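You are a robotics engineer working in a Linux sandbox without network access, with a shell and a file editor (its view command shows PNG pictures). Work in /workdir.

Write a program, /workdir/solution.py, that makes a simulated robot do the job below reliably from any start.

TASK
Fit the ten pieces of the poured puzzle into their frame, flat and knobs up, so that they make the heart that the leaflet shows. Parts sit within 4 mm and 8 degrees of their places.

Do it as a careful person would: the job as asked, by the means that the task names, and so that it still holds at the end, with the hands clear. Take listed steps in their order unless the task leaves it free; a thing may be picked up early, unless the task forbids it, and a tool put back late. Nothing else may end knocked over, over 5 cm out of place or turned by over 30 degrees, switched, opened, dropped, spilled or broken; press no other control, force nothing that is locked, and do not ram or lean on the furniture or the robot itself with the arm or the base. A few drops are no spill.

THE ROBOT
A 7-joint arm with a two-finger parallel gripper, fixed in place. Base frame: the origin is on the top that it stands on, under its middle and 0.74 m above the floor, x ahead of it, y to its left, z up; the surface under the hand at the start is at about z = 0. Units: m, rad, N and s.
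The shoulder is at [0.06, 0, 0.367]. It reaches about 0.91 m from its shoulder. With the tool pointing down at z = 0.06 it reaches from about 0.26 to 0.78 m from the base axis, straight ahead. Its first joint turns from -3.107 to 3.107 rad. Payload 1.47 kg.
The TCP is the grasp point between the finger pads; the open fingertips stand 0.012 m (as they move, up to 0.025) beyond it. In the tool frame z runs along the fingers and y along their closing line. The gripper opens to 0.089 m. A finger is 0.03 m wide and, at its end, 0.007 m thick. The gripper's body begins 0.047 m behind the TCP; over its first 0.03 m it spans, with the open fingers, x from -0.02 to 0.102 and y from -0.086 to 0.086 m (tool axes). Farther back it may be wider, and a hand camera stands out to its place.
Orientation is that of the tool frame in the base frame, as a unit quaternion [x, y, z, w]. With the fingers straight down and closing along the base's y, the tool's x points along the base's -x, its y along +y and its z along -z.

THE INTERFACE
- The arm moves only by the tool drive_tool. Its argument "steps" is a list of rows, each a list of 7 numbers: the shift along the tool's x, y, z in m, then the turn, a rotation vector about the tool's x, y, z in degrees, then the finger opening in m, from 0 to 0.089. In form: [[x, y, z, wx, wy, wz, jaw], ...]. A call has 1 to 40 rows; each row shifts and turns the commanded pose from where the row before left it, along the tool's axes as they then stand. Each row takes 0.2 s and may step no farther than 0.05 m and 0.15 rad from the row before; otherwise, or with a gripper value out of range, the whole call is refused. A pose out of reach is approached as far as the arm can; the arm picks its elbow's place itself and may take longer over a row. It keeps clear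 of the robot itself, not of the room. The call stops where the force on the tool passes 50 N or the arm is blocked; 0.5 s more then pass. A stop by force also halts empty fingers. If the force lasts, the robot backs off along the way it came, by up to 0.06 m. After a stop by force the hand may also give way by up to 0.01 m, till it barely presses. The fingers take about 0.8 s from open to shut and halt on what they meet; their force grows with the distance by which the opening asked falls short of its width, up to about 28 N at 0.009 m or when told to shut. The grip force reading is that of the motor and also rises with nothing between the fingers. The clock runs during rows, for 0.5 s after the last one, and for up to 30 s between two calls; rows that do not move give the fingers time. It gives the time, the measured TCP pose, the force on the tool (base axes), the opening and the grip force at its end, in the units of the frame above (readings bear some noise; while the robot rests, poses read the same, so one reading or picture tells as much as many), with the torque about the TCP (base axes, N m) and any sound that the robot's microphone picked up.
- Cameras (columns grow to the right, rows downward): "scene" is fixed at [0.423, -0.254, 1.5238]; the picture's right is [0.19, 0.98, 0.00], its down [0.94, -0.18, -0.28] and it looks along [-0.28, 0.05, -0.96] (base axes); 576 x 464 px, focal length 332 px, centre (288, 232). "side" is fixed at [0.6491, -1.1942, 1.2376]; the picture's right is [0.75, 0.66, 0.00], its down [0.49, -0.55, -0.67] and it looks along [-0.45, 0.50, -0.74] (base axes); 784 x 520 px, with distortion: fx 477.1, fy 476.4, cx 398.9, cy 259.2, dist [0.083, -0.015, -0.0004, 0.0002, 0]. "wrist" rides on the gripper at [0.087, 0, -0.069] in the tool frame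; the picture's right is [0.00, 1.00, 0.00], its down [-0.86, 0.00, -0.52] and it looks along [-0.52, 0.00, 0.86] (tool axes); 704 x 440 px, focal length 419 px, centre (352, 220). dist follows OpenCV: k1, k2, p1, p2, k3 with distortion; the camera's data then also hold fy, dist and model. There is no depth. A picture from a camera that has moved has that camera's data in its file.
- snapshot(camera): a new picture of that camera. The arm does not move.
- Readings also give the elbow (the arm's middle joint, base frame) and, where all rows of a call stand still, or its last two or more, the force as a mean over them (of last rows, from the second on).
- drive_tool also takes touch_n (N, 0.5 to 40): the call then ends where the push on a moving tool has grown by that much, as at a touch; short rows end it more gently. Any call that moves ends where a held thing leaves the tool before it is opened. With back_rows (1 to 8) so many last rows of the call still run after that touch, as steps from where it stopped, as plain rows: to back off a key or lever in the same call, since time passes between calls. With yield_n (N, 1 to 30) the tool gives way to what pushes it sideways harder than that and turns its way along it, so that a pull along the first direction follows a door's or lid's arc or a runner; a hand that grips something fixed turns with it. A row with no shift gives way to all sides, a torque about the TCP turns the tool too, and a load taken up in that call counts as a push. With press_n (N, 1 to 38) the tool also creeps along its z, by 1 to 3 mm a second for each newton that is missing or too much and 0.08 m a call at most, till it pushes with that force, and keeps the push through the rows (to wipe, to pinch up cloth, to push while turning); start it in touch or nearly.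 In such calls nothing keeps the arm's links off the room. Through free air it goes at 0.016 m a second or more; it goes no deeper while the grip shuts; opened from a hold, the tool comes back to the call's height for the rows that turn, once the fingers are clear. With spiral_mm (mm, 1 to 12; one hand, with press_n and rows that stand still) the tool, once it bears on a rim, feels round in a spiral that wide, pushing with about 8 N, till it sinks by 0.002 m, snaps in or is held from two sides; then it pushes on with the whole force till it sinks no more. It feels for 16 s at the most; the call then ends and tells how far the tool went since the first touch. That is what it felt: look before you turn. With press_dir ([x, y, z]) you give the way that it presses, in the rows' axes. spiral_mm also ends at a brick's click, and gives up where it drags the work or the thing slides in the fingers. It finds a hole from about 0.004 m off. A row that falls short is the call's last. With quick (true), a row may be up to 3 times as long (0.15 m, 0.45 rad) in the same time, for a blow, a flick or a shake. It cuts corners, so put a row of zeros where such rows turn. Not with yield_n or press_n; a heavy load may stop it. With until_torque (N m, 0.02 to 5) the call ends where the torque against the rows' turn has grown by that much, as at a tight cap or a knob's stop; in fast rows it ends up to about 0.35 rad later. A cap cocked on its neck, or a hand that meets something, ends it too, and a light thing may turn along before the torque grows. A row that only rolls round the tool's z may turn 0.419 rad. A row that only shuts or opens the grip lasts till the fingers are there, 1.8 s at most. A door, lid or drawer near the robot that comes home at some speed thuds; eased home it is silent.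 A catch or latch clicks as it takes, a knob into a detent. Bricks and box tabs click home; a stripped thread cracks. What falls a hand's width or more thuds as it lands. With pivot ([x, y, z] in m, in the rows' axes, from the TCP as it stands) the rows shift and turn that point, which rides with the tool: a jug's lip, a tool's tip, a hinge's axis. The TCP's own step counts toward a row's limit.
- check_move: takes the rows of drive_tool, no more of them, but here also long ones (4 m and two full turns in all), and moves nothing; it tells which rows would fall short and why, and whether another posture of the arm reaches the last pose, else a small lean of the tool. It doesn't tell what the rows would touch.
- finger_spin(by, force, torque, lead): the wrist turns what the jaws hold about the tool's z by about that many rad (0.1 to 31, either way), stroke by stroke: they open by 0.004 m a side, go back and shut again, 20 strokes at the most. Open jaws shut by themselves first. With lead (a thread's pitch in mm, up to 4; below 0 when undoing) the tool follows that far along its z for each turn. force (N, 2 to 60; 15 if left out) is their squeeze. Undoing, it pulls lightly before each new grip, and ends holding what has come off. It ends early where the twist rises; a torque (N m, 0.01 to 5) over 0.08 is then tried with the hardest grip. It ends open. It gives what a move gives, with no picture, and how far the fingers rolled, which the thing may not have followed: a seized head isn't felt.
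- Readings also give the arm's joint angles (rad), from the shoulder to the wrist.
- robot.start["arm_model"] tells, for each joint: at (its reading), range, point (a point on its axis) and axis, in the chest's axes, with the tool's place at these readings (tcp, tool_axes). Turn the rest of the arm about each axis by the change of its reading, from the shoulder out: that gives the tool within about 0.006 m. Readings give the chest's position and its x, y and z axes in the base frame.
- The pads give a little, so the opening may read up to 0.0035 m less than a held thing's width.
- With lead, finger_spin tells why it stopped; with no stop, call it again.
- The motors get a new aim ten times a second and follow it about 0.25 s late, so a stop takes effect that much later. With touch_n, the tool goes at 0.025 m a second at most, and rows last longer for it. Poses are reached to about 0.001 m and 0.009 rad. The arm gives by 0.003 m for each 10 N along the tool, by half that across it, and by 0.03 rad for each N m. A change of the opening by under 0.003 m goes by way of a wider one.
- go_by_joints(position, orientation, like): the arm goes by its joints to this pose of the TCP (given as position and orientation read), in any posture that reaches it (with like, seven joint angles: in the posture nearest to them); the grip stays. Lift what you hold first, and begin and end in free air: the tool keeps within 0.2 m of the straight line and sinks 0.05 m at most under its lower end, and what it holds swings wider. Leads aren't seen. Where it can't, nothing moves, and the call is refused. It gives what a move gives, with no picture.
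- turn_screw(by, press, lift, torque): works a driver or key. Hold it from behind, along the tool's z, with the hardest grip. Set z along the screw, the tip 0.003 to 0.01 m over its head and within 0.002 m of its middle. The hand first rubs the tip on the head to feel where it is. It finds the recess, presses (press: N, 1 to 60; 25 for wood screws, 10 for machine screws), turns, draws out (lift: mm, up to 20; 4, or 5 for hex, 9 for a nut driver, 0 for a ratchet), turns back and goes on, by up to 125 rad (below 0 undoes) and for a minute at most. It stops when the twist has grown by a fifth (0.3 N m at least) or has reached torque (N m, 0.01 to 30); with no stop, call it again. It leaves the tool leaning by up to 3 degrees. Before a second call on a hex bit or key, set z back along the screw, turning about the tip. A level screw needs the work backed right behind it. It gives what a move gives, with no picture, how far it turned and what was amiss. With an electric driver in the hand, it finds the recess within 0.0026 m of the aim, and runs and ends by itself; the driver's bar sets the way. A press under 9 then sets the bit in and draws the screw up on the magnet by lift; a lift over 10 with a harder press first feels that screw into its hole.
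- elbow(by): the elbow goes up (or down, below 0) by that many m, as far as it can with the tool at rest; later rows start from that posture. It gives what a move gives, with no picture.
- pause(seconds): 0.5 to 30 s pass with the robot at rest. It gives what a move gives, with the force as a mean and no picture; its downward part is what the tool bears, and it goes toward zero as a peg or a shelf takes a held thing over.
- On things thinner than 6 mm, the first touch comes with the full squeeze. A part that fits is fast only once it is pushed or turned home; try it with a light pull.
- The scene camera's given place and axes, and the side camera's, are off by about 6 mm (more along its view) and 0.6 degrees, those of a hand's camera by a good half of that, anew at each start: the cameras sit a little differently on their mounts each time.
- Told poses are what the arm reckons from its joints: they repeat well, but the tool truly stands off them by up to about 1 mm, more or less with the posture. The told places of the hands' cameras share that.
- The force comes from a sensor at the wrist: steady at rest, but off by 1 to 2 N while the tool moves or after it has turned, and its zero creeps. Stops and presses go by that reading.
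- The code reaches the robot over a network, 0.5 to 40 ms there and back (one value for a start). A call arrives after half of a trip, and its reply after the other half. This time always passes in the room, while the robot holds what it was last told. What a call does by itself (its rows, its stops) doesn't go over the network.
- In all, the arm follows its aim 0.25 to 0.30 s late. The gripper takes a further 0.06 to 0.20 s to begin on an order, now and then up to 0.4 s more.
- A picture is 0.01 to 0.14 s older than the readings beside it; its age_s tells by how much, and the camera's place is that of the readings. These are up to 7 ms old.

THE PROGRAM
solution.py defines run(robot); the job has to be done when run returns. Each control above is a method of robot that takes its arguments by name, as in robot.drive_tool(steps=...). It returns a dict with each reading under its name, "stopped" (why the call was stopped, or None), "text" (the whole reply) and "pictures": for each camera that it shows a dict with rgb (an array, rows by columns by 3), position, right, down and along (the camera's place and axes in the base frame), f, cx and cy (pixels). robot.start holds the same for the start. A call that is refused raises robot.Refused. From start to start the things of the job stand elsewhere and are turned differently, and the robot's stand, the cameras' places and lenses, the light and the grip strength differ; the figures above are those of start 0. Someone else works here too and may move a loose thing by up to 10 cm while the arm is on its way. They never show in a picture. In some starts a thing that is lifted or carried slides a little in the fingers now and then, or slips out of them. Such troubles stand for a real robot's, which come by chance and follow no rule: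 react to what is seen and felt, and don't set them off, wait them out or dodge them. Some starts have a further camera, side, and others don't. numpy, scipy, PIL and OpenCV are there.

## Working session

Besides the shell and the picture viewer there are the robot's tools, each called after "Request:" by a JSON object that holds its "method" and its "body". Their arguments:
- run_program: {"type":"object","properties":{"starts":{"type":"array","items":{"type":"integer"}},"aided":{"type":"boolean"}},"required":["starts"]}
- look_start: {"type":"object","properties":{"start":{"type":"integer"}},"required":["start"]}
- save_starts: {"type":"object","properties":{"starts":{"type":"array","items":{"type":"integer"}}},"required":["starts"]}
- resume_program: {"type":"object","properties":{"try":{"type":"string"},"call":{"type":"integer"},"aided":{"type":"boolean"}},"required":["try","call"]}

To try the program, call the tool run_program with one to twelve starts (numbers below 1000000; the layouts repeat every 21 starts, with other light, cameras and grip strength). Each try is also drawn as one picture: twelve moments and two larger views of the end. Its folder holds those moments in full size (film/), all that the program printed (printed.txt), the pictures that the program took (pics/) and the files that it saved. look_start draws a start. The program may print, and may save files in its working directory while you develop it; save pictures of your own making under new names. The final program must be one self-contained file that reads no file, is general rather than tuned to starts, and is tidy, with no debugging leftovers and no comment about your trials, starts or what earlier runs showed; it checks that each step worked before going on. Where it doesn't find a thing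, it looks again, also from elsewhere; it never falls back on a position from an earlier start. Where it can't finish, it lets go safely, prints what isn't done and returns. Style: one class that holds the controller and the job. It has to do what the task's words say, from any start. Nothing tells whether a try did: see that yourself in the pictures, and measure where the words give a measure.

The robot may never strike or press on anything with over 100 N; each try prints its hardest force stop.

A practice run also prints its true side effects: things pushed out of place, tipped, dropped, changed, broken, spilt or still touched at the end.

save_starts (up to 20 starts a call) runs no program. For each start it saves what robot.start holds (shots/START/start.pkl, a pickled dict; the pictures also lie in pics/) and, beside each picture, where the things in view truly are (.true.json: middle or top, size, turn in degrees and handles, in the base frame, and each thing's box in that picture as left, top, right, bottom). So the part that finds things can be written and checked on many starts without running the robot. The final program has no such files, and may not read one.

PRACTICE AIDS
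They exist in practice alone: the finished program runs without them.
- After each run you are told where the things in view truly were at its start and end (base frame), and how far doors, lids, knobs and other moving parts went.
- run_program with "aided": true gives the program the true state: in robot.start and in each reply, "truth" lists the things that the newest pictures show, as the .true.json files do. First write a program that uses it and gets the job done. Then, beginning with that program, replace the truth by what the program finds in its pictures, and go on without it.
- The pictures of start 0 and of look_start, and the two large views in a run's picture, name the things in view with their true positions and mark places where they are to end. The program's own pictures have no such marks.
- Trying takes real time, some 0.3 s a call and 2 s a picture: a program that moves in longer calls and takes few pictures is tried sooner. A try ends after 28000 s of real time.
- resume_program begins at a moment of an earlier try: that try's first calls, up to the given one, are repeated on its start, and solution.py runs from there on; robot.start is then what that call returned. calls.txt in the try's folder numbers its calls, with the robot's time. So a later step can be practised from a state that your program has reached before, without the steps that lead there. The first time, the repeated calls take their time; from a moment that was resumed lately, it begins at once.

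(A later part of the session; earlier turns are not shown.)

```bash
cd /workdir && cat src/a2_shapes.py src/c_sight.py
```

```text
def outward_normals(polygon):
    sides = np.roll(polygon, -1, axis=0) - polygon
    return np.c_[sides[:, 1], -sides[:, 0]] / np.linalg.norm(sides, axis=1)[:, None]


def grown(polygon, by):
    """A counter-clockwise polygon with each of its sides moved outward."""
    after = outward_normals(polygon)
    before = np.roll(after, 1, axis=0)
    return polygon + by * (before + after) / (1 + np.sum(before * after, axis=1))[:, None]


def rim_of(polygon, spacing, top=0.0, depth=0.0):
    """Points spread along a prism's top edge, as rows of x, y, z, the outward normal and the side's depth."""
    rows = []
    for first, last, normal in zip(polygon, np.roll(polygon, -1, axis=0), outward_normals(polygon)):
        count = int(round(np.linalg.norm(last - first) / spacing))
        rows += [(*(first + (last - first) * (index + 0.5) / count), top, *normal, depth) for index in range(count)]
    return np.array(rows)


def depth_inside(polygon, points):
    """How far each point lies inside a polygon; negative outside."""
    contour = (polygon[:, :2] / MM).astype(np.float32)
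    return np.array([cv2.pointPolygonTest(contour, (x, y), True) for x, y in points[:, :2] / MM]) * MM


def heart_outline():
    half = HEART_SIDE / np.sqrt(2)
    angles = np.linspace(-45, 135, LOBE_FACETS + 1) * DEG
    lobe = (half / 2, HEART_TIP + 1.5 * half) + HEART_SIDE / 2 * np.c_[np.cos(angles), np.sin(angles)]
    return np.vstack([(0, HEART_TIP), lobe, lobe[-2::-1] * (-1, 1)])


def cut_piece(name, chain):
    """A piece: its outline about its knob, and its place in the frame. Its origin is on its face."""
    cell = np.array([CUT_ENDS_MM[end] for end in chain]) * MM
    if chain[0] == chain[-1]:
        cell = cell[:-1]
    else:
        rim = heart_outline()
        rim = rim[np.all(np.einsum("cd,pcd->pc", outward_normals(cell), rim[:, None] - cell)[:, :-1] < -MM, axis=1)]
        cell = np.vstack([cell, rim])
        cell = cell[np.argsort(np.arctan2(*(cell - cell.mean(axis=0)).T[::-1]))]
    moments = cv2.moments((cell / MM).astype(np.float32))
    knob = np.array([moments["m10"], moments["m01"]]) / moments["m00"] * MM
    outline = grown(cell - knob, -KERF)
    face = np.stack(np.meshgrid(*(np.arange(low, high, FACE_STEP)
                                  for low, high in zip(outline.min(axis=0), outline.max(axis=0)))), axis=-1)
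    inside = np.einsum("cd,yxcd->yxc", outward_normals(outline), face[:, :, None] - outline).max(axis=2) < -MM
    return SimpleNamespace(name=name, outline=outline, face=at_height(face, 0), inside=inside.astype(np.float32),
                           place=pose((*knob, THICKNESS - RECESS_DEPTH)), pose=None, marbling=None, teal=0.0,
                           in_hand=None, held_marbling=None, seated=False, tries=0)


RECESS = grown(heart_outline(), RECESS_PLAY)
FRAME_OUTLINE = FRAME_HALF * np.array([(-1, -1), (1, -1), (1, 1), (-1, 1)])


def project(view, points, camera=None):
    camera = view.camera if camera is None else camera
    local = (points - camera[:3, 3]) @ camera[:3, :3]
    return view.centre + view.focal * local[..., :2] / np.maximum(local[..., 2:], 1e-3)


def seen_from_behind(view, placed):
    return (view.camera[:3, 3] - placed[:3, 3]) @ placed[:3, 2] < 0


def level_planes(point):
    """Planes at a point in which a piece's face may lie: on the table, on the frame and on other pieces."""
    return [pose((*point[:2], height)) for height in (THICKNESS, FRAME_TOP + 5 * MM, FRAME_TOP + 20 * MM)]


def slanted_planes(point):
    """Planes through a point at all slants, either way up."""
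    return [flat(*point, yaw * 2 * np.pi / count) @ pose(turn=((slant + flip) * DEG, 0, 0))
            for slant, count in ((0, 1), (28, 8), (45, 12), (58, 16)) for yaw in range(count) for flip in (0, 180)]


def sample(image, pixels, outside=0):
    """A picture's values at pixels that need not be whole."""
    listed = np.clip(pixels, -1e4, 1e4).reshape(-1, 2).astype(np.float32)
    rows = np.resize(listed, (len(listed) // 1024 + 1, 1024, 2))
    values = cv2.remap(image, rows, None, cv2.INTER_LINEAR, borderValue=(outside,) * 4)
    return values.reshape(-1, *image.shape[2:])[:len(listed)].reshape(*pixels.shape[:-1], *image.shape[2:])


def blank(mask, pixels, margin=2):
    """Clear the convex hull of some pixels in a mask."""
    hull = cv2.convexHull(np.clip(pixels, -2e4, 2e4).round().astype(np.int32))
    cv2.fillConvexPoly(mask, hull, 0)
    cv2.polylines(mask, [hull], True, 0, 2 * margin)


def pattern(tones, mask, grain):
    """A picture's detail of about this size (pixels) within a mask, with the same contrast everywhere."""
    def smoothed(values, size):
        weight = cv2.GaussianBlur(mask, (0, 0), size)[..., None] + 1e-6
        return np.atleast_3d(cv2.GaussianBlur(values * mask[..., None], (0, 0), size)) / weight

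    detail = smoothed(tones, grain) - smoothed(tones, 3 * grain)
    return detail / np.sqrt(smoothed(np.sum(detail ** 2, axis=2, keepdims=True), 4 * grain) + 0.03 ** 2)


def prism(outline, low, high):
    return np.vstack([at_height(outline, low), at_height(outline, high)])


def solid_of(piece, placed):
    return apply(placed, np.vstack([prism(piece.outline, -THICKNESS, 0), KNOB]))


def foot_of(piece, placed):
    return solid_of(piece, placed)[:, 2].min()


def righted(piece, placed, angle):
    """The pose of a slanting piece turned toward upright about its raised rim, with its foot as low as before."""
    corners = apply(placed, at_height(0.75 * piece.outline, -THICKNESS / 2))
    pivot, axis = corners[corners[:, 2].argmax()], np.cross(placed[:3, 2], (0, 0, 1))
    turned = pose(pivot, axis * angle / (np.linalg.norm(axis) + 1e-9)) @ pose(-pivot) @ placed
    return raised(turned, foot_of(piece, placed) - foot_of(piece, turned))


def rim_grips(piece):
    """Poses of the hand that pinch a piece's thickness, in its axes, wherever there is room beside the knob."""
    return [flat(0, 0, -THICKNESS / 2, yaw) @ pose(turn=(0, -np.pi / 2, 0))
            @ flat(0, 0, -KNOB_RADIUS - 3 * MM - FINGER_TIP, side * np.pi / 2)
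            for yaw, depth in zip(np.arange(24) * 15 * DEG, depth_inside(piece.outline, circle(20 * MM, 24)))
            for side in (-1, 1) if depth > 0]


def width_grips(piece):
    """Poses of the hand that span a piece from behind, between a side and the corner across from it."""
    grips = []
    for normal in outward_normals(piece.outline):
        along = piece.outline @ normal
        corner, width = piece.outline[along.argmin()], np.ptp(along)
        if width < JAW_WIDE - 12 * MM and depth_inside(piece.outline, corner + width * normal[None])[0] > -0.1 * MM:
            middle = flat(*corner + width / 2 * normal, -THICKNESS / 2, np.arctan2(normal[1], normal[0]))
            grips += [middle @ flat(0, 0, 0, side * np.pi / 2) @ pose(turn=(0, lean * DEG, 0))
                      @ pose((0, 0, 7 * MM - FINGER_TIP)) for side, lean in product((-1, 1), (0, -20))]
    return grips


def circle(radius, count):
    angles = np.arange(count) * 2 * np.pi / count
    return radius * np.c_[np.cos(angles), np.sin(angles)]


def grid(half, step):
    """A square of points about the origin, as rows (y) by columns (x)."""
    ticks = np.arange(-round(half / step), round(half / step) + 1) * step
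    return np.stack(np.meshgrid(ticks, ticks), axis=-1)


FRAME_RIM = np.vstack([rim_of(FRAME_OUTLINE, 3 * MM, depth=FRAME_TOP), rim_of(RECESS[::-1], 1.5 * MM)])
KNOB_RIM = rim_of(circle(KNOB_RADIUS, 36), MM, KNOB_HEIGHT - MM, KNOB_HEIGHT - MM)
KNOB = prism(circle(KNOB_RADIUS + 0.5 * MM, 12), 0, KNOB_HEIGHT)


    # ------------------------------------------------------------------ pictures

    def snap(self):
        """A picture of the hand camera, with the poses of camera and hand and a mask without the fingers."""
        picture = self.robot.snapshot(camera="wrist")["pictures"]["wrist"]
        axes = np.array([picture["right"], picture["down"], picture["along"]]).T
        told = pose(picture["position"], Rotation.from_matrix(axes).as_rotvec())
        hand = told @ inverse(CAMERA_MOUNT)
        self.camera_offsets.append(hand[:3, 3] - self.reading["position"])
        hand = pose(-np.median(self.camera_offsets[:10], axis=0)) @ hand
        view = SimpleNamespace(
            rgb=picture["rgb"].astype(np.float32), hand=hand, camera=hand @ CAMERA_MOUNT @ self.mount_error,
            focal=picture["f"], centre=np.array([picture["cx"], picture["cy"]]) - 0.5,
            clear=np.zeros(picture["rgb"].shape[:2], np.float32), materials=None)
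        view.clear[4:-4, 4:-4] = 1
        half = self.reading["opening"] / 2
        for side, (thickness, end) in product((-1, 1), ((0.007, FINGER_TIP), (0.012, 0.007), (0.016, -0.015))):
            corners = product((-FINGER_HALF_WIDTH, FINGER_HALF_WIDTH), (side * half, side * (half + thickness)), (end, -0.04))
            blank(view.clear, project(view, apply(hand, list(corners))), 3 if self.calibrated else 20)
        return view

    def unblocked(self, view, pieces=()):
        """The view's mask without the robot's stand, the leaflet and the given pieces."""
        mask = view.clear.copy()
        solids = [np.array(list(product(*zip(low, high)))) for low, high in STAND_BOXES[:1]]
        if self.leaflet is not None:
            board = LEAFLET_SIZE * np.array([(-0.52, -0.01), (0.52, -0.01), (0.52, 1.03), (-0.52, 1.03)])
            solids.append(apply(self.leaflet @ pose(turn=(LEAFLET_SLOPE, 0, 0)), at_height(board, 0)))
        for piece in pieces:
            solids += [apply(piece.pose, KNOB), apply(piece.pose, prism(piece.outline, -THICKNESS, 0))]
        for corners in solids:
            points = np.linspace(corners[:, None], corners[None], 12).reshape(-1, 3)
            points = points[(points - view.camera[:3, 3]) @ view.camera[:3, 2] > 0.02]
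            if len(points):
                blank(mask, project(view, points))
        return mask

    @staticmethod
    def match_edges(view, image, mask, placed, rim, span):
        """The picture's edge near each point of a rim, looked for up to span pixels across it.

        Where the side under the rim faces the camera, its foot may show better than its top; the gap is how
        far apart the two appear. In a picture of two channels, only edges count where the first falls outward.
        """
        points, normals = apply(placed, rim[:, :3]), at_height(rim[:, 3:5], 0) @ placed[:3, :3].T
        pixels = project(view, points)
        along = project(view, points + np.cross(1e-4 * placed[:3, 2], normals)) - pixels
        along /= np.linalg.norm(along, axis=1)[:, None] + 1e-12
        across = np.c_[-along[:, 1], along[:, 0]]
        facing = np.sum((view.camera[:3, 3] - points) * normals, axis=1) > 0
        gap = np.sum((project(view, points - rim[:, 5:] * placed[:3, 2]) - pixels) * across, axis=1)
        gap = np.clip(gap * facing, 0, 50)
        offsets = np.arange(-span - 3, gap.max() + span + 3.5, 0.5)
        lines = pixels[:, None] + across[:, None] * offsets[:, None]
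        profiles = np.mean([sample(image, lines + aside * along[:, None]) for aside in (-1.2, 0, 1.2)], axis=0)
        changes = 2 * gaussian_filter1d(profiles, 1.4, axis=1, order=1)
        slopes = np.linalg.norm(changes, axis=2)
        distances = np.minimum(np.abs(offsets), np.abs(offsets - gap[:, None])) / span
        peaks = (slopes > np.roll(slopes, 1, axis=1)) & (slopes >= np.roll(slopes, -1, axis=1))
        peaks &= (distances <= 1) & (sample(mask, lines) > 0.99) & (slopes > 1.5)
        if image.shape[2] == 2:
            peaks &= changes[..., 0] < -0.03 * slopes
        best = np.argmax(peaks * slopes * np.exp(-0.5 * distances ** 2), axis=1)
        rows = np.arange(len(best))
        before, top, after = (slopes[rows, (best + step) % len(offsets)] for step in (-1, 0, 1))
        offset = offsets[best] + np.clip(0.25 * (before - after) / np.minimum(before - 2 * top + after, -1e-9), -1, 1)
        seen = sample(mask, pixels) > 0.99
        return SimpleNamespace(points=rim[:, :3], pixels=pixels + across * offset[:, None], across=across, gap=gap,
                               seen=seen, found=seen & peaks[rows, best])

    @staticmethod
    def edge_misses(view, placed, edges, camera=None):
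        return np.sum((project(view, apply(placed, edges.points), camera) - edges.pixels) * edges.across, axis=1)

    def fit_rim(self, view, image, mask, rim, guess, spans, leeway):
        """Move a pose till the rim lies on the picture's edges, as far as the leeway of each axis allows."""
        scaled = np.zeros(6)
        for span in spans:
            edges = self.match_edges(view, image, mask, nudged(guess, scaled * leeway), rim, span)
            misses = [self.edge_misses(view, nudged(guess, near * leeway), edges)
                      for near in (scaled, *(scaled + 0.01 * np.eye(6)))]
            slopes = (np.array(misses[1:]) - misses[0]).T / 0.01
            base = misses[0] - slopes @ scaled
            for scale in np.geomspace(span, max(span / 5, 0.5), 8):
                at_foot = edges.gap * (base + slopes @ scaled < -edges.gap / 2)
                weights = edges.found / (1 + ((base + at_foot + slopes @ scaled) / scale) ** 2) ** 2
                weighted = slopes.T * weights * np.where((edges.gap > 0.5) & (edges.gap < 5), 0.2, 1)
                scaled = -np.linalg.solve(weighted @ slopes + np.eye(6), weighted @ (base + at_foot))
            edges.good = edges.found & (np.abs(base + at_foot + slopes @ scaled) < 1)
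            edges.pixels -= edges.across * at_foot[:, None]
        return SimpleNamespace(pose=nudged(guess, scaled * leeway), edges=edges,
                               score=edges.good.sum() / max(edges.seen.sum(), 40))

    # ------------------------------------------------------------------ the frame

    def on_frame(self, points, margin=0.0):
        return np.all(np.abs(apply(inverse(self.frame), points)[..., :2]) < FRAME_HALF + margin, axis=-1)

    def fit_frame(self, view, guess, spans, leeway):
        """Fit the frame's outer edge and the edge of its recess: beyond both, the picture gets less orange."""
        warmth = cv2.GaussianBlur(view.rgb @ (self.balance * np.array([1, 0, -1], np.float32)), (0, 0), 1.2)
        image = np.dstack([warmth, view.rgb @ np.array([0.1, 0.2, 0.04], np.float32)])
        mask = self.unblocked(view, self.known())
        return self.fit_rim(view, image, mask, FRAME_RIM, guess, spans, leeway)

    def solve_mount(self, views, fits):
        """The camera's true seat on the hand: with it, the frame lies at one place in all the pictures."""
        first = level(fits[0].pose, FRAME_TOP)
        scales = np.r_[[0.02] * 3, [0.006] * 3, [0.008] * 3, [0.0003] * (3 * len(views))]

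        def unpack(scaled):
            values = scaled * scales
            return first @ flat(*values[:2], 0, values[2]), pose(values[3:6], values[6:9]), values[9:].reshape(-1, 3)

        def misses(scaled):
            frame, error, wobbles = unpack(scaled)
            return np.concatenate([scaled] + [
                self.edge_misses(view, pose(wobble) @ frame, fit.edges, view.hand @ CAMERA_MOUNT @ error)[fit.edges.good]
                for view, fit, wobble in zip(views, fits, wobbles)])

        frame, error, wobbles = unpack(least_squares(misses, np.zeros(len(scales))).x)
        if np.abs(wobbles).max() < 2 * MM:
            self.frame, self.mount_error, self.calibrated = frame, error, True
```

```bash
cd /workdir && cat src/d_survey.py src/e_pieces.py src/f_look.py
```

```text
    # ------------------------------------------------------------------ what lies where

    def set_balance(self, views):
        """The gains that make the commonest bright colour, the table's, a grey."""
        colours = np.concatenate([cv2.blur(view.rgb, (3, 3))[view.clear > 0][::7] for view in views]) + 5
        tints = np.log(colours[:, ::2] / colours[:, 1:2])
        counts, ticks, _ = np.histogram2d(*tints.T, bins=100, range=[(-0.5, 0.5)] * 2, weights=colours[:, 1] ** 2)
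        red, blue = np.unravel_index(cv2.GaussianBlur(counts, (0, 0), 2).argmax(), counts.shape)
        self.balance = np.exp([-ticks[red:red + 2].mean(), 0, -ticks[blue:blue + 2].mean()]).astype(np.float32)

    def materials(self, view):
        """For each pixel, whether it shows teal paint, light wood and bare table."""
        if view.materials is None:
            red, green, blue = cv2.split(np.log((cv2.blur(view.rgb, (3, 3)) + 5) * self.balance))
            red, blue, bright = red - green, blue - green, green > np.log(25)
            teal = (red < -0.2) & (blue > -0.3) & (blue < 0.22)
            wood = (red > 0.08) & (blue < -0.1) & (red < 0.08 - 0.5 * blue)
            table = (np.abs(red) < 0.06) & (np.abs(blue + 0.05) < 0.13)
            view.materials = np.dstack([teal & bright, wood & bright, table & bright]).astype(np.float32)
        return view.materials

    def materials_at(self, views, masks, points):
        """The share of the views that show each material at the points, and whether any view shows them."""
        total, count = 0, 0
        for view, mask in zip(views, masks):
            pixels = project(view, points)
            seen = sample(mask, pixels)[..., None]
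            total, count = total + seen * sample(self.materials(view), pixels), count + seen
        return total / np.maximum(count, 1), count[..., 0] > 0.5

    def find_leaflet(self, views):
        """The pose at which the leaflet's pictures explain the colours best; None if there is none."""
        points = grid(LEAFLET_SIZE[0] / 2, 8 * MM).reshape(-1, 2) + (0, 0.12)
        expected = np.zeros((len(points), 3))
        for middle, half, filled in LEAFLET_PICTURES_MM:
            local = (points / MM - middle) / half
            expected[np.abs(local).max(axis=1) < 1.25, TABLE] = 1
            expected[np.abs(local).max(axis=1) < 1] = np.eye(3)[WOOD]
            expected[filled & (depth_inside(RECESS, local * FRAME_HALF) > 0)] = np.eye(3)[TEAL]
        known = expected.any(axis=1)
        slope = pose(turn=(LEAFLET_SLOPE, 0, 0))
        points, expected = apply(slope, at_height(points[known], 0)), expected[known] / expected.sum(axis=0) / 3
        masks = [view.clear for view in views]

        def agreement(places, every=1):
            placed = np.array([apply(flat(x, y, 0, yaw), points[::every]) for x, y, yaw in places])
            return every * np.sum(self.materials_at(views, masks, placed)[0] * expected[::every], axis=(1, 2))

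        places = []
        for middle, _, _ in LEAFLET_PICTURES_MM[1:]:
            heart = apply(slope, (*middle, 0)) * MM
            for spot, turn in product(self.teal_spots(views, masks, heart[2], 0.0015), np.arange(-70, 71, 7) * DEG):
                yaw = bearing_of(spot) - np.pi / 2 + turn
                places.append((*(spot - apply(flat(0, 0, 0, yaw), heart))[:2], yaw))
        if not places:
            return None
        starts = np.array(places)[np.argsort(-agreement(places, 5))[:3]]
        simplex = np.vstack([np.zeros(3), np.diag([0.01, 0.01, 0.06])])
        best = min((minimize(lambda place: -agreement([place])[0], start, method="Nelder-Mead",
                             options={"initial_simplex": start + simplex, "maxfev": 70}) for start in starts),
                   key=lambda result: result.fun)
        return flat(*best.x[:2], 0, best.x[2]) if -best.fun > 0.5 else None

    def teal_spots(self, views, masks, height, least_area):
        """The middles of the patches of teal that the views show on a level plane, the largest first."""
        step = 4 * MM
        points = at_height(grid(SEARCH_REACH, step) + SHOULDER, height)
        teal = (self.materials_at(views, masks, points)[0][..., TEAL] > 0.3).astype(np.uint8)
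        _, _, boxes, middles = cv2.connectedComponentsWithStats(cv2.morphologyEx(teal, cv2.MORPH_CLOSE, np.ones((3, 3))))
        areas = boxes[1:, cv2.CC_STAT_AREA] * step ** 2
        spots = at_height(points[0, 0, :2] + middles[1:] * step, height)
        return [spots[index] for index in np.argsort(-areas)
                if areas[index] > least_area and reach_of(spots[index]) < SEARCH_REACH]

    def find_frame(self, views):
        """The best fit of the frame's edges, tried where the views show a wooden square with no wood around it."""
        step = 6 * MM
        points = at_height(grid(SEARCH_REACH, step) + SHOULDER, FRAME_TOP)
        shares, seen = self.materials_at(views, [self.unblocked(view) for view in views], points)
        wooden = (seen * (2 * (shares[..., WOOD] + shares[..., TEAL]) - 1)).astype(np.float32)
        squares = []
        for yaw in np.arange(0, 90, 5) * DEG:
            extent = np.abs(apply(flat(0, 0, 0, -yaw), at_height(grid(0.19, step), 0))).max(axis=2) / FRAME_HALF.mean()
            response = cv2.filter2D(wooden, -1, (2.0 * (extent < 1) - (extent < 1.2)).astype(np.float32))
            squares.append((response.max(), *points.reshape(-1, 3)[response.argmax()], yaw))
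        _, *middle, yaw = max(squares)
        corners = apply(flat(*middle, yaw), at_height(grid(0.1, 0.02), 0))
        view = max(views, key=lambda one: sample(one.clear, project(one, corners)).sum())
        fits = [self.fit_frame(view, flat(*middle, yaw + quarter * np.pi / 2), WIDE_SPANS, LOOSE) for quarter in range(4)]
        best = max(fits, key=lambda fit: fit.score)
        return level(best.pose, FRAME_TOP) if best.score > FRAME_MATCH else None

    def find_table(self, views):
        """Points well inside the table, with nothing near them but, perhaps, the puzzle."""
        points = at_height(grid(SEARCH_REACH, 0.01) + SHOULDER, 0)
        shares, _ = self.materials_at(views, [self.unblocked(view) for view in views], points)
        puzzle = cv2.dilate(shares[..., TEAL].astype(np.float32), np.ones((7, 7))) > 0.3
        puzzle |= self.on_frame(points, 0.03)
        room = cv2.distanceTransform(((shares[..., TABLE] > 0.4) | puzzle).astype(np.uint8), cv2.DIST_L2, 5) * 0.01
        return at_height(points[::2, ::2, :2][room[::2, ::2] > 0.08], THICKNESS)

    # ------------------------------------------------------------------ the pieces

    def fit_piece(self, view, piece, guess, spans, leeway):
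        """Fit a piece's outline to the edges; hue counts for more than brightness, which shadows change too."""
        opponents = np.array([[1, -1, 0], [0.5, 0.5, -1], [0.1, 0.1, 0.1]], np.float32) * self.balance
        rim = np.vstack([rim_of(piece.outline, MM, depth=THICKNESS), KNOB_RIM])
        return self.fit_rim(view, cv2.transform(view.rgb, opponents), self.unblocked(view), rim, guess, spans, leeway)

    def name_piece(self, view, spot):
        """The fit of each piece's outline to the thing that lies on the table at the spot, the best first."""
        points = at_height(grid(0.075, MM) + spot[:2], THICKNESS)
        shares, seen = self.materials_at([view], [self.unblocked(view)], points)
        bare = np.maximum(shares[..., TABLE], self.on_frame(points))
        paint = (seen * (1 - 2 * bare) + shares[..., TEAL]).astype(np.float32)
        eye = view.camera[:3, 3] - spot
        foot = eye[:2] * THICKNESS / (eye[2] + THICKNESS)
        yaws, guesses = np.arange(0, 360, 5) * DEG, []
        for piece in self.pieces:
            overlaps = []
            for yaw in yaws:
                outline = piece.outline @ flat(0, 0, 0, yaw)[:2, :2].T
                stamp = np.zeros((101, 101), np.float32)
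                corners = (np.vstack([outline, outline + foot]) / MM + 50) * 16
                cv2.fillConvexPoly(stamp, cv2.convexHull(corners.astype(np.int32)), 1, shift=4)
                _, overlap, _, (column, row) = cv2.minMaxLoc(cv2.matchTemplate(paint, stamp, cv2.TM_CCORR))
                overlaps.append((overlap, *points[row + 50, column + 50], yaw))
            peaks = [here for before, here, after in zip(overlaps[-1:] + overlaps, overlaps, overlaps[1:] + overlaps[:1])
                     if here == max(before, here, after)]
            guesses += [(overlap, piece, flat(*place)) for overlap, *place in peaks]
        guesses.sort(key=lambda guess: -guess[0])
        fits = []
        for overlap, piece, guess in guesses[:12]:
            fit = self.fit_piece(view, piece, guess, (8, 4, 3, 2), LYING)
            shortfall = (guesses[0][0] - overlap) / max(guesses[0][0], 1)
            fits.append(SimpleNamespace(piece=piece, pose=fit.pose, score=(fit.score - 2 * shortfall) * (overlap > 0)))
        return sorted(fits, key=lambda one: -one.score)

    @staticmethod
    def tones_at(view, pixels):
        """Two hues and the brightness, on a scale on which a shadow changes little but the brightness."""
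        mix = np.array([[1, -1, 0], [0, 1, -1], [0.1, 0.3, 0.2]], np.float32)
        return cv2.transform(np.log(sample(view.rgb, pixels) + 20), mix)

    def face_of(self, view, piece, placed):
        """The marbling of a piece at that pose, as if seen from straight above, and a mask of where it shows.

        The paint runs through the piece, so its back shows the same marbling.
        """
        mask = view.clear.copy()
        if seen_from_behind(view, placed):
            placed = placed @ pose((0, 0, -THICKNESS))
        else:
            blank(mask, project(view, apply(placed, KNOB)))
        pixels = project(view, apply(placed, piece.face))
        return self.tones_at(view, pixels), piece.inside * (sample(mask, pixels) > 0.99)

    def compare_marbling(self, view, piece, marbling, placed, grain):
        """How well the picture shows the marbling on a piece at that pose, and the normal equations for a better pose."""
        tones, mask = self.face_of(view, piece, placed)
        mask = mask * marbling[1]
        shown = mask > 0
        if shown.sum() < 0.1 * piece.inside.sum():
            return 0.0, np.zeros((6, 6)), np.zeros(6)
        found, known = pattern(tones, mask, grain), pattern(marbling[0], mask, grain)
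        by_y, by_x = (slope[shown] for slope in np.gradient((found + known) / 2, FACE_STEP, axis=(0, 1)))
        points = piece.face[shown]
        rays = points - apply(inverse(placed), view.camera[:3, 3])
        by_shift = np.stack([by_x, by_y, -(by_x * rays[:, :1] + by_y * rays[:, 1:2]) / rays[:, 2:]], axis=-1)
        slopes = np.concatenate([by_shift, np.cross(points[:, None], by_shift)], axis=-1)
        misses = (found - known)[shown]
        weights = 1 / (1 + np.sum(misses ** 2, axis=1) / 0.3) / grain ** 2
        weighted = (slopes * weights[:, None, None]).reshape(-1, 6).T
        likeness = np.corrcoef(found[shown].ravel(), known[shown].ravel())[0, 1]
        return np.nan_to_num(likeness), weighted @ slopes.reshape(-1, 6), weighted @ misses.ravel()

    def follow_marbling(self, views, piece, marbling, guess, leeway, grains=(4, 4, 4, 2, 2, 1.2, 1.2)):
        """Move a piece's pose till the pictures show the marbling on its face, from coarse detail to fine."""
        scaled = np.zeros(6)
        for grain in grains:
            placed = nudged(guess, scaled * leeway)
            scores, squares, pulls = zip(*(self.compare_marbling(view, piece, marbling, placed, grain) for view in views))
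            scaled -= np.linalg.solve(sum(squares) * np.outer(leeway, leeway) + np.eye(6), sum(pulls) * leeway + scaled)
        return SimpleNamespace(pose=nudged(guess, scaled * leeway), score=np.mean(scores))

    def search_marbling(self, view, piece, planes, radius):
        """The best fit of a piece's marbling, at any turn, around the origin of any of the planes."""
        step, half = 3 * FACE_STEP, 35
        known = pattern(*piece.marbling, 3) * piece.marbling[1][..., None]
        stamps = {}
        for yaw in np.arange(0, 360, 8) * DEG:
            local = grid(half * step, step) @ flat(0, 0, 0, yaw)[:2, :2]
            stamps[yaw] = sample(known, (local - piece.face[0, 0, :2]) / FACE_STEP)
        points = at_height(grid(radius + half * step, step), 0)
        guesses = []
        for plane in planes:
            pixels = project(view, apply(plane, points))
            shares = sample(self.materials(view), pixels)
            mask = sample(view.clear, pixels) * cv2.dilate(shares[..., TEAL], np.ones((15, 15)))
            mask *= 1 - 0.95 * cv2.morphologyEx(shares[..., TABLE], cv2.MORPH_OPEN, np.ones((9, 9)))
            found = pattern(self.tones_at(view, pixels), mask, 1) * mask[..., None]
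            face = plane @ pose((0, 0, THICKNESS * seen_from_behind(view, plane)))
            for yaw, stamp in stamps.items():
                _, match, _, (column, row) = cv2.minMaxLoc(cv2.matchTemplate(found, stamp, cv2.TM_CCORR))
                guesses.append((match, face @ flat(*points[row + half, column + half], yaw)))
        guesses.sort(key=lambda guess: -guess[0])
        fits = [self.follow_marbling([view], piece, piece.marbling, guess, TUMBLED) for _, guess in guesses[:12]]
        for fit in fits:
            shown = self.face_of(view, piece, fit.pose)[1].sum() / piece.inside.sum()
            fit.score *= min(1, 2 * shown)
        return max(fits, key=lambda fit: fit.score)
    # ------------------------------------------------------------------ looking for things

    def survey(self):
        """Pictures of the whole table, from two rings of places that differ from one survey to the next."""
        self.surveys += 1
        shift = 13 * (self.surveys % 3 - 1)
        far = [(bearing, 0.45, 46) for bearing in np.arange(-105, 96, 40) + shift]
        near = [(bearing, 0.36, 12) for bearing in np.arange(-85, 76, 40) + shift]
        stations = far + near[::-1] if bearing_of(self.aim[:3, 3]) < 0 else far[::-1] + near
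        return [self.snap() for bearing, reach, lean in stations
                if self.travel(self.from_station([bearing * DEG, reach, SURVEY_HEIGHT, 0, -lean * DEG, 0]))]

    def looks(self, point, distance, count=3):
        """Pictures of a point from above, each from another side, for as long as the caller wants more."""
        above = np.interp(distance, (CLOSE, OVERVIEW), (16, 7)) * DEG
        blockers = [(np.eye(4), *corners) for corners in STAND_BOXES] + self.tall_obstacles()
        used = []
        for length, (turn, lean) in product((distance, distance + 0.05, distance + 0.1), LOOK_TURNS_AND_LEANS):
            hand = hand_pose((0, 0, 0), bearing_of(point) + turn * DEG, lean * DEG)
            hand[:3, 3] = point - apply(hand @ CAMERA_MOUNT, (0, -length * np.sin(above), length * np.cos(above)))
            eye = apply(hand, CAMERA_PLACE)
            if any(np.linalg.norm((eye - point) / length - ray) < 0.21 for ray in used):
                continue
            if hand[2, 3] < point[2] + 0.075 or self.distances(np.linspace(point, eye, 20), blockers).min() < 0.025:
                continue
            if self.feasible(hand, self.jaw) and self.travel(hand):
                used.append((eye - point) / length)
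                yield self.snap()
                if len(used) == count:
                    return

    def explore(self):
        """Find the leaflet and the frame, calibrate the camera on the frame, and get to know the pieces."""
        views = []
        for _ in range(3):
            fresh = self.survey()
            views += fresh
            if not fresh:
                continue
            self.set_balance(views)
            self.leaflet = self.find_leaflet(views)
            self.frame = self.find_frame(fresh)
            if self.leaflet is not None and self.frame is not None and self.calibrate():
                break
        else:
            raise RuntimeError("the frame or the leaflet was not found")
        for view in views:
            view.camera = view.hand @ CAMERA_MOUNT @ self.mount_error
        self.table_spots = self.find_table(views)
        self.visit_spots(fresh)

    def calibrate(self):
        views, fits = [], []
        for view in self.looks(self.frame[:3, 3], OVERVIEW, count=4):
            fit = self.fit_frame(view, self.frame, WIDE_SPANS, LOOSE)
            if fit.score > FRAME_MATCH:
                views.append(view)
                fits.append(fit)
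        if len(views) >= 3:
            self.solve_mount(views, fits)
        return self.calibrated

    def visit_spots(self, views):
        """Have a close look at each patch of teal in the views that no known piece accounts for."""
        masks = [self.unblocked(view, self.known()) for view in views]
        for spot in self.teal_spots(views, masks, THICKNESS, 0.00015):
            if len(self.known()) == len(self.pieces):
                return
            if any(depth_inside(one.outline, apply(inverse(one.pose), [spot]))[0] > -4 * MM for one in self.known()):
                continue
            if not self.on_frame(spot) and any(self.recognise(view, spot) for view in self.looks(spot, CLOSE)):
                continue
            for piece in self.pieces:
                if piece.pose is None and piece.marbling is not None and self.measure_closely(piece, spot):
                    break

    def recognise(self, view, spot):
        """Tell which piece lies at the spot, and note its pose and, at first sight, its marbling."""
        best, second, *_ = self.name_piece(view, spot)
        piece = best.piece
        if best.score < OUTLINE_MATCH or best.score < second.score + 0.12 or piece.seated:
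            return False
        if piece.teal < GLARE_FREE:
            pixels = project(view, apply(best.pose, piece.face[piece.inside > 0]))
            teal = sample(self.materials(view), pixels)[:, TEAL].mean()
            if teal >= piece.teal:
                piece.marbling, piece.teal = self.face_of(view, piece, best.pose), teal
        elif self.follow_marbling([view], piece, piece.marbling, best.pose, LYING).score < MARBLING_MATCH:
            return False
        piece.pose = level(best.pose, THICKNESS)
        return piece.teal > GLARE_FREE

    def move_frame(self, frame):
        """Take up a new pose of the frame; the pieces in it go along."""
        for piece in self.seated():
            piece.pose = frame @ inverse(self.frame) @ piece.pose
        self.frame = frame

    def track_frame(self, view):
        """Measure the frame near where it was. False if it is not there."""
        fit = self.fit_frame(view, level(self.frame, FRAME_TOP), NEAR_SPANS, STEADY)
        if fit.score > FRAME_MATCH:
            self.move_frame(fit.pose)
        return fit.score > FRAME_MATCH

    def frame_views(self):
        """Pictures of the whole frame, which is measured in each and looked for if it has gone."""
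        for _ in range(3):
            found = False
            for view in self.looks(self.frame[:3, 3], OVERVIEW):
                if self.track_frame(view):
                    found = True
                    yield view
                elif (frame := self.find_frame([view])) is not None:
                    self.move_frame(frame)
                    break
            else:
                if found:
                    return
                if (frame := self.find_frame(self.survey())) is not None:
                    self.move_frame(frame)
        raise RuntimeError("the frame was lost from sight")

    def misplacement(self, piece):
        """How far a piece is from its place, as a share of what is allowed."""
        error = difference(self.frame @ piece.place, piece.pose)
        return max(np.linalg.norm(error[:2]) / PLACE_SHIFT, abs(error[5]) / PLACE_TURN)

    def check_seat(self, view, piece):
        """Measure a piece in the frame. True if it lies flat in its place."""
        guess = self.frame @ level(inverse(self.frame) @ piece.pose, piece.place[2, 3])
        fit = self.follow_marbling([view], piece, piece.marbling, guess, LYING)
        if fit.score < MARBLING_MATCH:
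            return False
        piece.pose = fit.pose
        free = self.follow_marbling([view], piece, piece.marbling, fit.pose, HELD, grains=(2, 1.2, 1.2))
        return self.misplacement(piece) < 1 and (tilt_of(free.pose) < 4 * DEG or free.score < fit.score + 0.03)

    def inspect(self):
        """Look at the frame and check that the pieces fitted so far, unless covered, lie flat in their places."""
        doubtful = [piece for piece in self.seated() if self.in_the_way(piece) is None]
        for view in self.frame_views():
            doubtful = [piece for piece in doubtful if not self.check_seat(view, piece)]
            if not doubtful:
                return
        for piece in doubtful:
            self.locate(piece)

    def floor_under(self, piece, placed):
        """The height of what would bear a level piece at that pose: the table, the frame's rim or its recess."""
        if not self.on_frame(placed[:3, 3]):
            return 0.0
        sunk = self.gaps_around(piece, inverse(self.frame) @ placed, self.seated()).min() > -MM
        return FRAME_TOP - RECESS_DEPTH * sunk

    def measure_closely(self, piece, near):
        """Find a piece close to a point and take its whole pose, tilt included, from two sides."""
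        near = np.r_[near[:2], self.floor_under(piece, pose(near)) + 0.02]
        views, singles, fit = [], [], None
        for view in self.looks(near, CLOSE, count=4):
            single = self.search_marbling(view, piece, level_planes(near), 0.03)
            if single.score < SURE_MATCH:
                single = self.search_marbling(view, piece, level_planes(near) + slanted_planes(near), 0.03)
            if single.score > MARBLING_MATCH:
                views.append(view)
                singles.append(single)
                guess = max(singles, key=lambda one: one.score).pose
                fit = self.follow_marbling(views, piece, piece.marbling, guess, TUMBLED, (6, 6, 4, 4, 2, 2, 1.2, 1.2))
            if len(views) >= 2 and fit.score > MARBLING_MATCH:
                break
        if fit is None or fit.score < (MARBLING_MATCH if len(views) >= 2 else SURE_MATCH):
            return False
        piece.pose = fit.pose
        if tilt_of(fit.pose) < 6 * DEG:
            lying = self.follow_marbling(views, piece, piece.marbling, level(fit.pose, fit.pose[2, 3]), LYING)
            height = self.floor_under(piece, lying.pose) + THICKNESS
            if abs(fit.pose[2, 3] - height) < 4.5 * MM and lying.score > fit.score - 0.03:
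                piece.pose = level(lying.pose, height)
        return True

    def locate(self, piece):
        """Look for a piece that is not where it was: around there first, then all over the table."""
        last, piece.pose, piece.seated = piece.pose, None, False
        views = []
        if last is not None:
            for view in self.looks(np.r_[last[:2, 3], THICKNESS], OVERVIEW + 0.04):
                views.append(view)
                fit = self.search_marbling(view, piece, level_planes(last[:3, 3]), 0.15)
                if fit.score > MARBLING_MATCH and self.measure_closely(piece, fit.pose[:3, 3]):
                    return
        if views:
            self.visit_spots(views)
        if views and piece.pose is None:
            self.measure_closely(piece, last[:3, 3])
        if piece.pose is None and (views := self.survey()):
            self.visit_spots(views)
```

```bash
cd /workdir && cat dev/trace.py dev/drop.py dev/misseat.py dev/off.py dev/show.py dev/ed.py; ls runs | tail -20
```

```text
import pickle as _pk, time as _tm, functools as _ft, inspect as _in
np.set_printoptions(precision=2,suppress=True,linewidth=220)
_ORDER=['left outer lobe','left inner lobe','left middle','left tip','left flank','right middle','right tip','right inner lobe','right flank','right outer lobe']
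_S=SimpleNamespace(depth=0,n=0,calls=0,log=None,truth=None,t0=_tm.process_time())
def _L(*a): print('  '*_S.depth+' '.join(str(x) for x in a),file=_S.log,flush=True)
def _P(m): return 'None' if m is None else f'({m[0,3]*1e3:.1f} {m[1,3]*1e3:.1f} {m[2,3]*1e3:.1f} y{yaw_of(m)/DEG:.1f} t{tilt_of(m)/DEG:.1f})'
def _F(x):
    if isinstance(x,np.ndarray): return _P(x) if x.shape==(4,4) else str(x*1e3) if x.size<4 else '.'
    if isinstance(x,SimpleNamespace):
        if hasattr(x,'outline'): return f'<p{_ORDER.index(x.name)}>'
        if hasattr(x,'rgb'): return f'#{x.n}'
        if hasattr(x,'score'): return f'{_F(x.piece) if hasattr(x,"piece") else ""}{_P(x.pose)}s={x.score:.2f}'
    if isinstance(x,(list,tuple)): return '['+' '.join(_F(y) for y in x[:2])+(f'..{len(x)}' if len(x)>2 else '')+']'
    if isinstance(x,float): return f'{x:.4f}'
    return str(x)
def _wrap(name,leaf):
    f=getattr(PuzzleFitter,name)
    def g(s,*a,**k):
        if not leaf: _L(name,*map(_F,a),f'@call{_S.calls}')
        quiet=getattr(_S,'quiet',0);_S.quiet=quiet or leaf;_S.depth+=1
        try: r=f(s,*a,**k)
        finally: _S.depth-=1;_S.quiet=quiet
        if name=='follow_marbling': _S.fm=getattr(_S,'fm',[])[-2:]+[f'{r.score:.2f}/t{tilt_of(r.pose)/DEG:.1f}']
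        if quiet: return r
        x=''
        if name in('fit_frame','fit_piece','follow_marbling'):
            G=[m for m in a if isinstance(m,np.ndarray) and m.shape==(4,4)][0];_L(name,*[_F(y) for y in a[:2] if not isinstance(y,np.ndarray)],f's={r.score:.2f}',difference(G,r.pose)*1e3);return r
        if name=='check_seat': x=f'{difference(s.frame@a[1].place,a[1].pose)*1e3} {_S.fm[-2:]}'
        if name=='roomiest_pose': x=f'{difference(a[0].place,r)*1e3} room {s.gaps_around(a[0],r,s.seated()).min()*1e3:.2f}'
        if name=='follow_held': x=f'{s.dbg[0]} {s.dbg[1] if abs(s.dbg[1]).max()>1e-3 else ""}'+(' SLID' if abs(s.dbg[1]).max()>1e-3 else '')
        if name=='pinch': x=s.reading['opening']
        if name=='calibrate': x=difference(np.eye(4),s.mount_error)*1e3
        if name=='pick' and r: x=a[0].in_hand[:3,3]*1e3
        if name in('locate','measure_closely'):
            x=_P(a[0].pose);T=[t for t in _S.truth or [] if t['name']=='puzzle piece']
            if len(T)==10: t=T[_ORDER.index(a[0].name)];x+=f" true {t['centre']} t{t.get('tilt',0)}"
        _L(name,*(map(_F,a) if leaf else ()),'->',_F(r),x);return r
    setattr(PuzzleFitter,name,g)
for _n in 'explore calibrate visit_spots inspect locate measure_closely pick shove pinch turn_over park hover insert advance'.split():
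    if hasattr(PuzzleFitter,_n): _wrap(_n,False)
for _n in 'find_leaflet find_frame name_piece fit_frame fit_piece follow_marbling search_marbling check_seat roomiest_pose lower follow_held in_the_way refit_neighbour'.split(): _wrap(_n,True)
_route=PuzzleFitter.route
def _r(s,a,b,*k):
    w=_route(s,a,b,*k)
    if w is None: _L('NO ROUTE',_P(a),_P(b))
    return w
PuzzleFitter.route=_r
_snap=PuzzleFitter.snap
def _sn(s):
    v=_snap(s);v.n=_S.n;_S.n+=1
    d={k:x for k,x in vars(v).items() if k not in('rgb','clear')};d['rgb']=v.rgb.astype(np.uint8);d['clear']=np.packbits(v.clear>0);d['truth']=_S.truth;d['call']=_S.calls
    d['held']=s.held and (s.held.name,s.held.in_hand);d['frame']=s.frame;d['poses']=[(p.pose,p.seated) for p in s.pieces]
    _pk.dump(d,open(f'v{v.n:03d}.pkl','wb'));return v
PuzzleFitter.snap=_sn
class _Robot:
    def __init__(s,r): s.r=r;s.start=r.start;s.Refused=r.Refused
    def __getattr__(s,n):
        def f(**k):
            _S.calls+=1
            try: x=getattr(s.r,n)(**k)
            except s.Refused as e: _L('REFUSED',n,e);raise
            if x.get('truth'): _S.truth=x['truth']
            if x.get('stopped'): _L('STOP',f'call{_S.calls}',x['stopped'],x['position'],x['contact_force'],x['opening'])
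            return x
        return f
_drive=PuzzleFitter.drive
def _d(s,*a,**k):
    r=_drive(s,*a,**k)
    if not r and not s.reading['stopped']: _L('SHORT',f'call{_S.calls}',_P(a[-1]) if a else '',_P(s.told_pose()),s.reading['joint angles'])
    return r
PuzzleFitter.drive=_d
_se=PuzzleFitter.straighten_elbow
def _st(s,t):
    d=s.posture_drift();c=s.reading['clock'];r=_se(s,t)
    if d[0]>1: _L('ELBOW',f'drift {d[0]:.2f} sway {d[1]*1e3:.0f} room {min(s.hand_room(t,s.jaw))*1e3:.0f} z {t[2,3]:.2f} took {s.reading["clock"]-c:.1f}')
    return r
PuzzleFitter.straighten_elbow=_st
_tv=PuzzleFitter.travel
def _t(s,t):
    r=_tv(s,t);d=s.posture_drift()
    if r and d[0]>.2: _L('DRIFT LEFT',f'{d[0]:.2f} sway {d[1]*1e3:.0f} room {min(s.hand_room(t,s.jaw))*1e3:.0f} z {t[2,3]:.2f}')
    return r
PuzzleFitter.travel=_t
def run(robot):
    _S.log=open('log.txt','w');s=PuzzleFitter(_Robot(robot))
    try: s.work()
    finally:
        _pk.dump({k:v for k,v in vars(s).items() if k not in('robot','reading')},open('state.pkl','wb'))
        print('clock',s.reading['clock'],'calls',_S.calls,'pics',_S.n,'cpu',round(_tm.process_time()-_S.t0),'tries',[p.tries for p in s.pieces])

_carry=PuzzleFitter.carry;_D=SimpleNamespace(rng=None,done=set(),mis=set())
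def _c(s,placed):
    if _D.rng is None: _D.rng=np.random.default_rng(int(s.robot.start['pictures']['wrist']['rgb'].sum()))
    p=s.held
    if placed[2,3]>.02 and tilt_of(placed)<.1 and p.name not in _D.done:
        _D.done.add(p.name)
        for _ in range(30):
            x=_D.rng.uniform(-1,1,2);k=abs(x).argmax();x*=FRAME_HALF;x[k]=np.sign(x[k])*(FRAME_HALF[k]+_D.rng.uniform(-.004,.02))
            if _D.rng.random()<.25: x=_D.rng.uniform(-.06,.06,2)
            M=carried(placed)@flat(0,0,_D.rng.uniform(0,.03),_D.rng.uniform(-1,1));M[:2,3]=apply(s.frame,(*x,0))[:2]
            way=s.route(s.aim,M@inverse(p.in_hand),2*KNOB_RADIUS) if x[1]<.1 and s.feasible(M@inverse(p.in_hand),.03) else None
            if way:
                s.drive(*way,rest=1);s.set_jaw(.03);s.set_jaw(0)
                _L('DROPPED',p.name,_P(M));s.keep_hold();return False
    return _carry(s,placed)
PuzzleFitter.carry=_c

_ease=PuzzleFitter.ease_outward;_M=set()
def _e(s,p):
    if p.name in _M: return _ease(s,p)
    _M.add(p.name);rng=np.random.default_rng(len(_M)+int(s.robot.start['pictures']['wrist']['rgb'].sum()))
    for _ in range(100):
        a=rng.uniform(0,7);M=pose((.0026*np.cos(a),.0026*np.sin(a),0))@p.place
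        if s.gaps_around(p,M,s.seated()).min()<-.001: break
    s.drive(raised(s.aim,.009),raised(s.frame@M@inverse(p.in_hand),.009),stride=.004,rest=2);_L('DROPPED misseat',p.name)
PuzzleFitter.ease_outward=_e
_cs=PuzzleFitter.check_seat
def _k(s,v,p):
    r=_cs(s,v,p);T=[t for t in _S.truth or [] if t['name']=='puzzle piece']
    if len(T)==10:
        t=T[_ORDER.index(p.name)]
        if (t['centre'][2]>.0325)==r: _L('DROPPED WRONG VERDICT',v.n,p.name,r,t['centre'],t.get('tilt'),_S.fm[-2:])
    return r
PuzzleFitter.check_seat=_k
import pickle,glob,sys,time
import numpy as np,cv2
src=''.join(open(f).read() for f in sorted(glob.glob('/workdir/src/*.py'),key=lambda f:f.replace('a_head','a1')))
exec(compile(src,'joined','exec'));open('/workdir/joined','w').write(src)
np.set_printoptions(precision=2,suppress=True,linewidth=170)
class Fake:
    class Refused(Exception): pass
    def __init__(s): s.start=pickle.load(open('/workdir/shots/0/start.pkl','rb'))
    def snapshot(s,camera): return {'pictures':{'wrist':s.d['pic']}}
def fitter():
    s=PuzzleFitter(Fake());s.calibrated=False;return s
def load(s,f):
    d=pickle.load(open(f,'rb'));s.robot.d=d;s.reading=d;v=s.snap();v.d=d;v.name=f.split('/')[-1][:-4];return v
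def truth(v,name): return [t for t in v.d['truth'] if t['name']==name]
def tframe(v):
    t=truth(v,'puzzle frame')[0];return flat(*t['centre'][:2],.026,t['yaw']*DEG)
ORDER=['left outer lobe','left inner lobe','left middle','left tip','left flank','right middle','right tip','right inner lobe','right flank','right outer lobe']
def tpiece(T,p):
    t=[t for t in T if t['name']=='puzzle piece'][ORDER.index(p.name)]
    c=(p.outline.min(0)+p.outline.max(0))/2
    return flat(*t['centre'][:2],t['centre'][2]-.004,t['yaw']*DEG)@pose((*-c,0))
def mont(ims,cols,out,w=None):
    if w: ims=[cv2.resize(i,(w,int(w*ims[0].shape[0]/ims[0].shape[1])),interpolation=cv2.INTER_AREA) for i in ims]
    ims=[np.clip(i,0,255).astype(np.uint8) for i in ims]
    while len(ims)%cols: ims.append(np.zeros_like(ims[0]))
    im=np.vstack([np.hstack(ims[i:i+cols]) for i in range(0,len(ims),cols)])
    cv2.imwrite(out,im[...,::-1] if im.ndim==3 else im)
def draw(v,fit,k=1,mask=None):
    im=v.rgb.copy()
    m=v.clear if mask is None else mask
    im[m<.5]=im[m<.5]*.7+(60,0,60)
    im=cv2.resize(im,None,fx=k,fy=k,interpolation=cv2.INTER_CUBIC)
    e=fit.edges;P=project(v,apply(fit.pose,e.points))
    for p,g,sn in zip(P,e.good,e.seen):
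        if sn: cv2.circle(im,tuple(((p+.5)*k-.5).round().astype(int).tolist()),1,(0,0,255) if g else (255,0,0),-1)
    return im
R9=[f'/workdir/runs/009_start{n}' for n in (32,14,2,9,16,18,15)]
def calibrated(r,pat='frame'):
    s=fitter();F=sorted(glob.glob(r+'/0*.pkl'));V=[load(s,f) for f in F];V=[load(s,f) for f in F]
    W=[v for v in V if pat in v.name]
    s.solve_mount(W,[s.fit_frame(v,tframe(v),(20,10,5,2.5,2),np.array([.01,.01,.01,.02,.02,.05])) for v in W])
    return s,[load(s,f) for f in F]
def tleaf(V):
    for v in V:
        for t in truth(v,'puzzle leaflet'): return flat(*t['centre'][:2],0,t['yaw']*DEG)@pose((0,-.1005,0))
def state(r):
    s=fitter();vars(s).update(pickle.load(open(f'/workdir/runs/{r}/state.pkl','rb')));s.run=r;return s
def view(s,n):
    d=pickle.load(open(f'/workdir/runs/{s.run}/v{n:03d}.pkl','rb'));v=SimpleNamespace(**d);v.rgb=v.rgb.astype(np.float32);v.clear=np.unpackbits(v.clear).reshape(440,704).astype(np.float32);v.d=d
    if v.frame is not None: s.frame=v.frame
    for p,(a,b) in zip(s.pieces,v.poses): p.pose,p.seated=a,b
    s.held=None
    if v.held: s.held=P(s,ORDER.index(v.held[0]));s.held.in_hand=v.held[1];s.held.pose=v.hand@v.held[1]
    return v
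def P(s,k): return [p for p in s.pieces if p.name==ORDER[k]][0]
def lab(im,t):
    im=np.clip(im,0,255).astype(np.uint8).copy();cv2.putText(im,str(t),(5,25),0,.8,(255,0,0),2);return im
exec(open('/workdir/dev/off.py').read())
s=state(sys.argv[1]);N=[int(x) for x in sys.argv[2:]]
mont([lab(view(s,n).rgb,n) for n in N],3 if len(N)>4 else 2,'/workdir/v/m1.png',600 if len(N)>4 else 704)
def ed(p,*pairs):
    p='/workdir/src/'+p;s=open(p).read()
    for a,b in zip(pairs[::2],pairs[1::2]):
        assert s.count(a)==1,(s.count(a),a)
        s=s.replace(a,b)
    open(p,'w').write(s)
def method(p,name,new):
    import re
    p='/workdir/src/'+p;s=open(p).read()
    m=re.search(r'(    @staticmethod\n)?    def '+name+r'\(.*?(?=\n    def |\n    @|\n    # ---|\n\ndef |\Z)',s,re.S)
    s=s[:m.start()]+(new.strip('\n')+'\n' if new else '')+s[m.end()+(0 if new else 1):]
    open(p,'w').write(s)
015_start108
015_start109
015_start110
015_start111
015_start112
015_start113
015_start114
015_start115
015_start119
016_start119
017_start2
017_start5
017_start8
018_start2
018_start5
018_start8
019_start5
020_start11
020_start5
020_start8
```

```bash
cd /workdir && grep -n "DROPPED\|^locate\|ELBOW\|DRIFT" runs/020_start5/log.txt | head -70; ls runs/020_start5/*.pkl | wc -l; du -sh runs; df -h . | tail -1
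```

```text
13:    DRIFT LEFT 0.20 sway 1 room 76 z 0.11
34:    DROPPED left tip (368.4 223.8 71.4 y5.3 t0.0)
37:locate <p3> @call81
54:locate -> None (338.5 217.2 13.2 y-28.4 t129.0) true [0.338, 0.22, 0.004] t129
69:locate <p3> @call109
78:locate -> None (356.8 75.6 8.0 y57.6 t0.0) true [0.358, 0.067, 0.012] t0
119:    DROPPED right tip (402.6 357.1 82.4 y-8.5 t0.1)
122:locate <p6> @call147
130:locate -> None (401.1 352.8 31.7 y-11.2 t8.4) true [0.407, 0.344, 0.036] t8
194:    DROPPED left flank (510.0 358.2 67.8 y-0.3 t0.1)
197:locate <p4> @call201
214:locate -> None (574.4 401.1 13.8 y-103.7 t135.8) true [0.573, 0.401, 0.011] t136
233:locate <p4> @call236
242:locate -> None (543.3 170.5 8.0 y-113.7 t0.0) true [0.543, 0.172, 0.012] t0
295:    DROPPED right flank (270.7 403.8 77.2 y35.6 t0.1)
298:locate <p8> @call279
315:locate -> None (209.0 396.2 14.3 y171.1 t135.0) true [0.204, 0.393, 0.014] t135
336:locate <p8> @call313
345:locate -> None (193.3 397.2 8.0 y-13.4 t0.0) true [0.195, 0.393, 0.012] t0
398:    DROPPED right middle (411.7 238.8 74.4 y53.4 t0.1)
401:locate <p5> @call354
410:locate -> None (469.7 150.4 8.0 y161.6 t0.0) true [0.468, 0.151, 0.012] t0
469:    DROPPED left middle (273.4 305.1 86.5 y-39.5 t0.1)
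472:locate <p2> @call397
481:locate -> None (163.9 334.1 8.0 y-0.5 t0.0) true [0.159, 0.334, 0.012] t0
572:    DROPPED left outer lobe (283.2 291.1 95.0 y28.2 t0.1)
575:locate <p0> @call451
605:  DRIFT LEFT 2.61 sway 231 room 6 z 0.36
606:  ELBOW drift 2.45 sway 204 room 46 z 0.36 took 3.9
609:    DRIFT LEFT 0.28 sway 1 room 62 z 0.11
623:locate -> None None true [0.249, 0.265, 0.02] t90
679:    DROPPED right outer lobe (289.6 253.7 70.7 y-37.4 t0.1)
682:locate <p9> @call559
695:      DRIFT LEFT 0.22 sway 1 room 68 z 0.12
704:      DRIFT LEFT 0.21 sway 1 room 74 z 0.12
723:  ELBOW drift 1.17 sway 19 room 117 z 0.36 took 2.0
731:      DRIFT LEFT 0.32 sway 1 room 73 z 0.12
750:locate -> None None true [0.269, 0.232, 0.023] t90
776:    DROPPED left inner lobe (405.7 222.8 79.8 y-24.3 t0.2)
779:locate <p1> @call669
788:locate -> None (364.7 146.5 8.0 y-54.4 t0.0) true [0.362, 0.146, 0.012] t0
855:    DROPPED right inner lobe (416.9 310.7 68.4 y-24.4 t0.1)
858:locate <p7> @call709
866:locate -> None (413.1 319.4 43.8 y-19.1 t26.9) true [0.413, 0.322, 0.047] t26
958:locate <p0> @call759
966:      DRIFT LEFT 0.37 sway 1 room 73 z 0.12
979:      DRIFT LEFT 0.26 sway 1 room 69 z 0.12
986:locate -> None None true [0.248, 0.264, 0.02] t90
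1006:locate <p0> @call816
1014:      DRIFT LEFT 0.20 sway 2 room 73 z 0.12
1033:locate -> None None true [0.248, 0.264, 0.02] t90
1053:locate <p0> @call873
1061:      DRIFT LEFT 0.32 sway 1 room 73 z 0.12
1080:locate -> None None true [0.248, 0.264, 0.02] t90
1100:locate <p0> @call928
1108:      DRIFT LEFT 0.21 sway 1 room 73 z 0.12
1127:locate -> None None true [0.248, 0.264, 0.02] t90
1147:locate <p0> @call983
1173:locate -> None None true [0.248, 0.264, 0.02] t90
1193:locate <p0> @call1039
1201:      DRIFT LEFT 0.33 sway 1 room 73 z 0.12
1212:      DRIFT LEFT 0.20 sway 1 room 73 z 0.12
1221:locate -> None None true [0.248, 0.264, 0.02] t90
1241:locate <p0> @call1093
1249:      DRIFT LEFT 0.23 sway 1 room 74 z 0.12
1285:      DRIFT LEFT 0.22 sway 1 room 54 z 0.12
1288:      DRIFT LEFT 0.22 sway 0 room 75 z 0.12
1293:locate -> None None true [0.248, 0.264, 0.02] t90
1313:locate <p0> @call1173
1321:      DRIFT LEFT 0.22 sway 1 room 73 z 0.12
734
7.7G	runs
/dev/vda        252G  9.6G   72G  12% /
```

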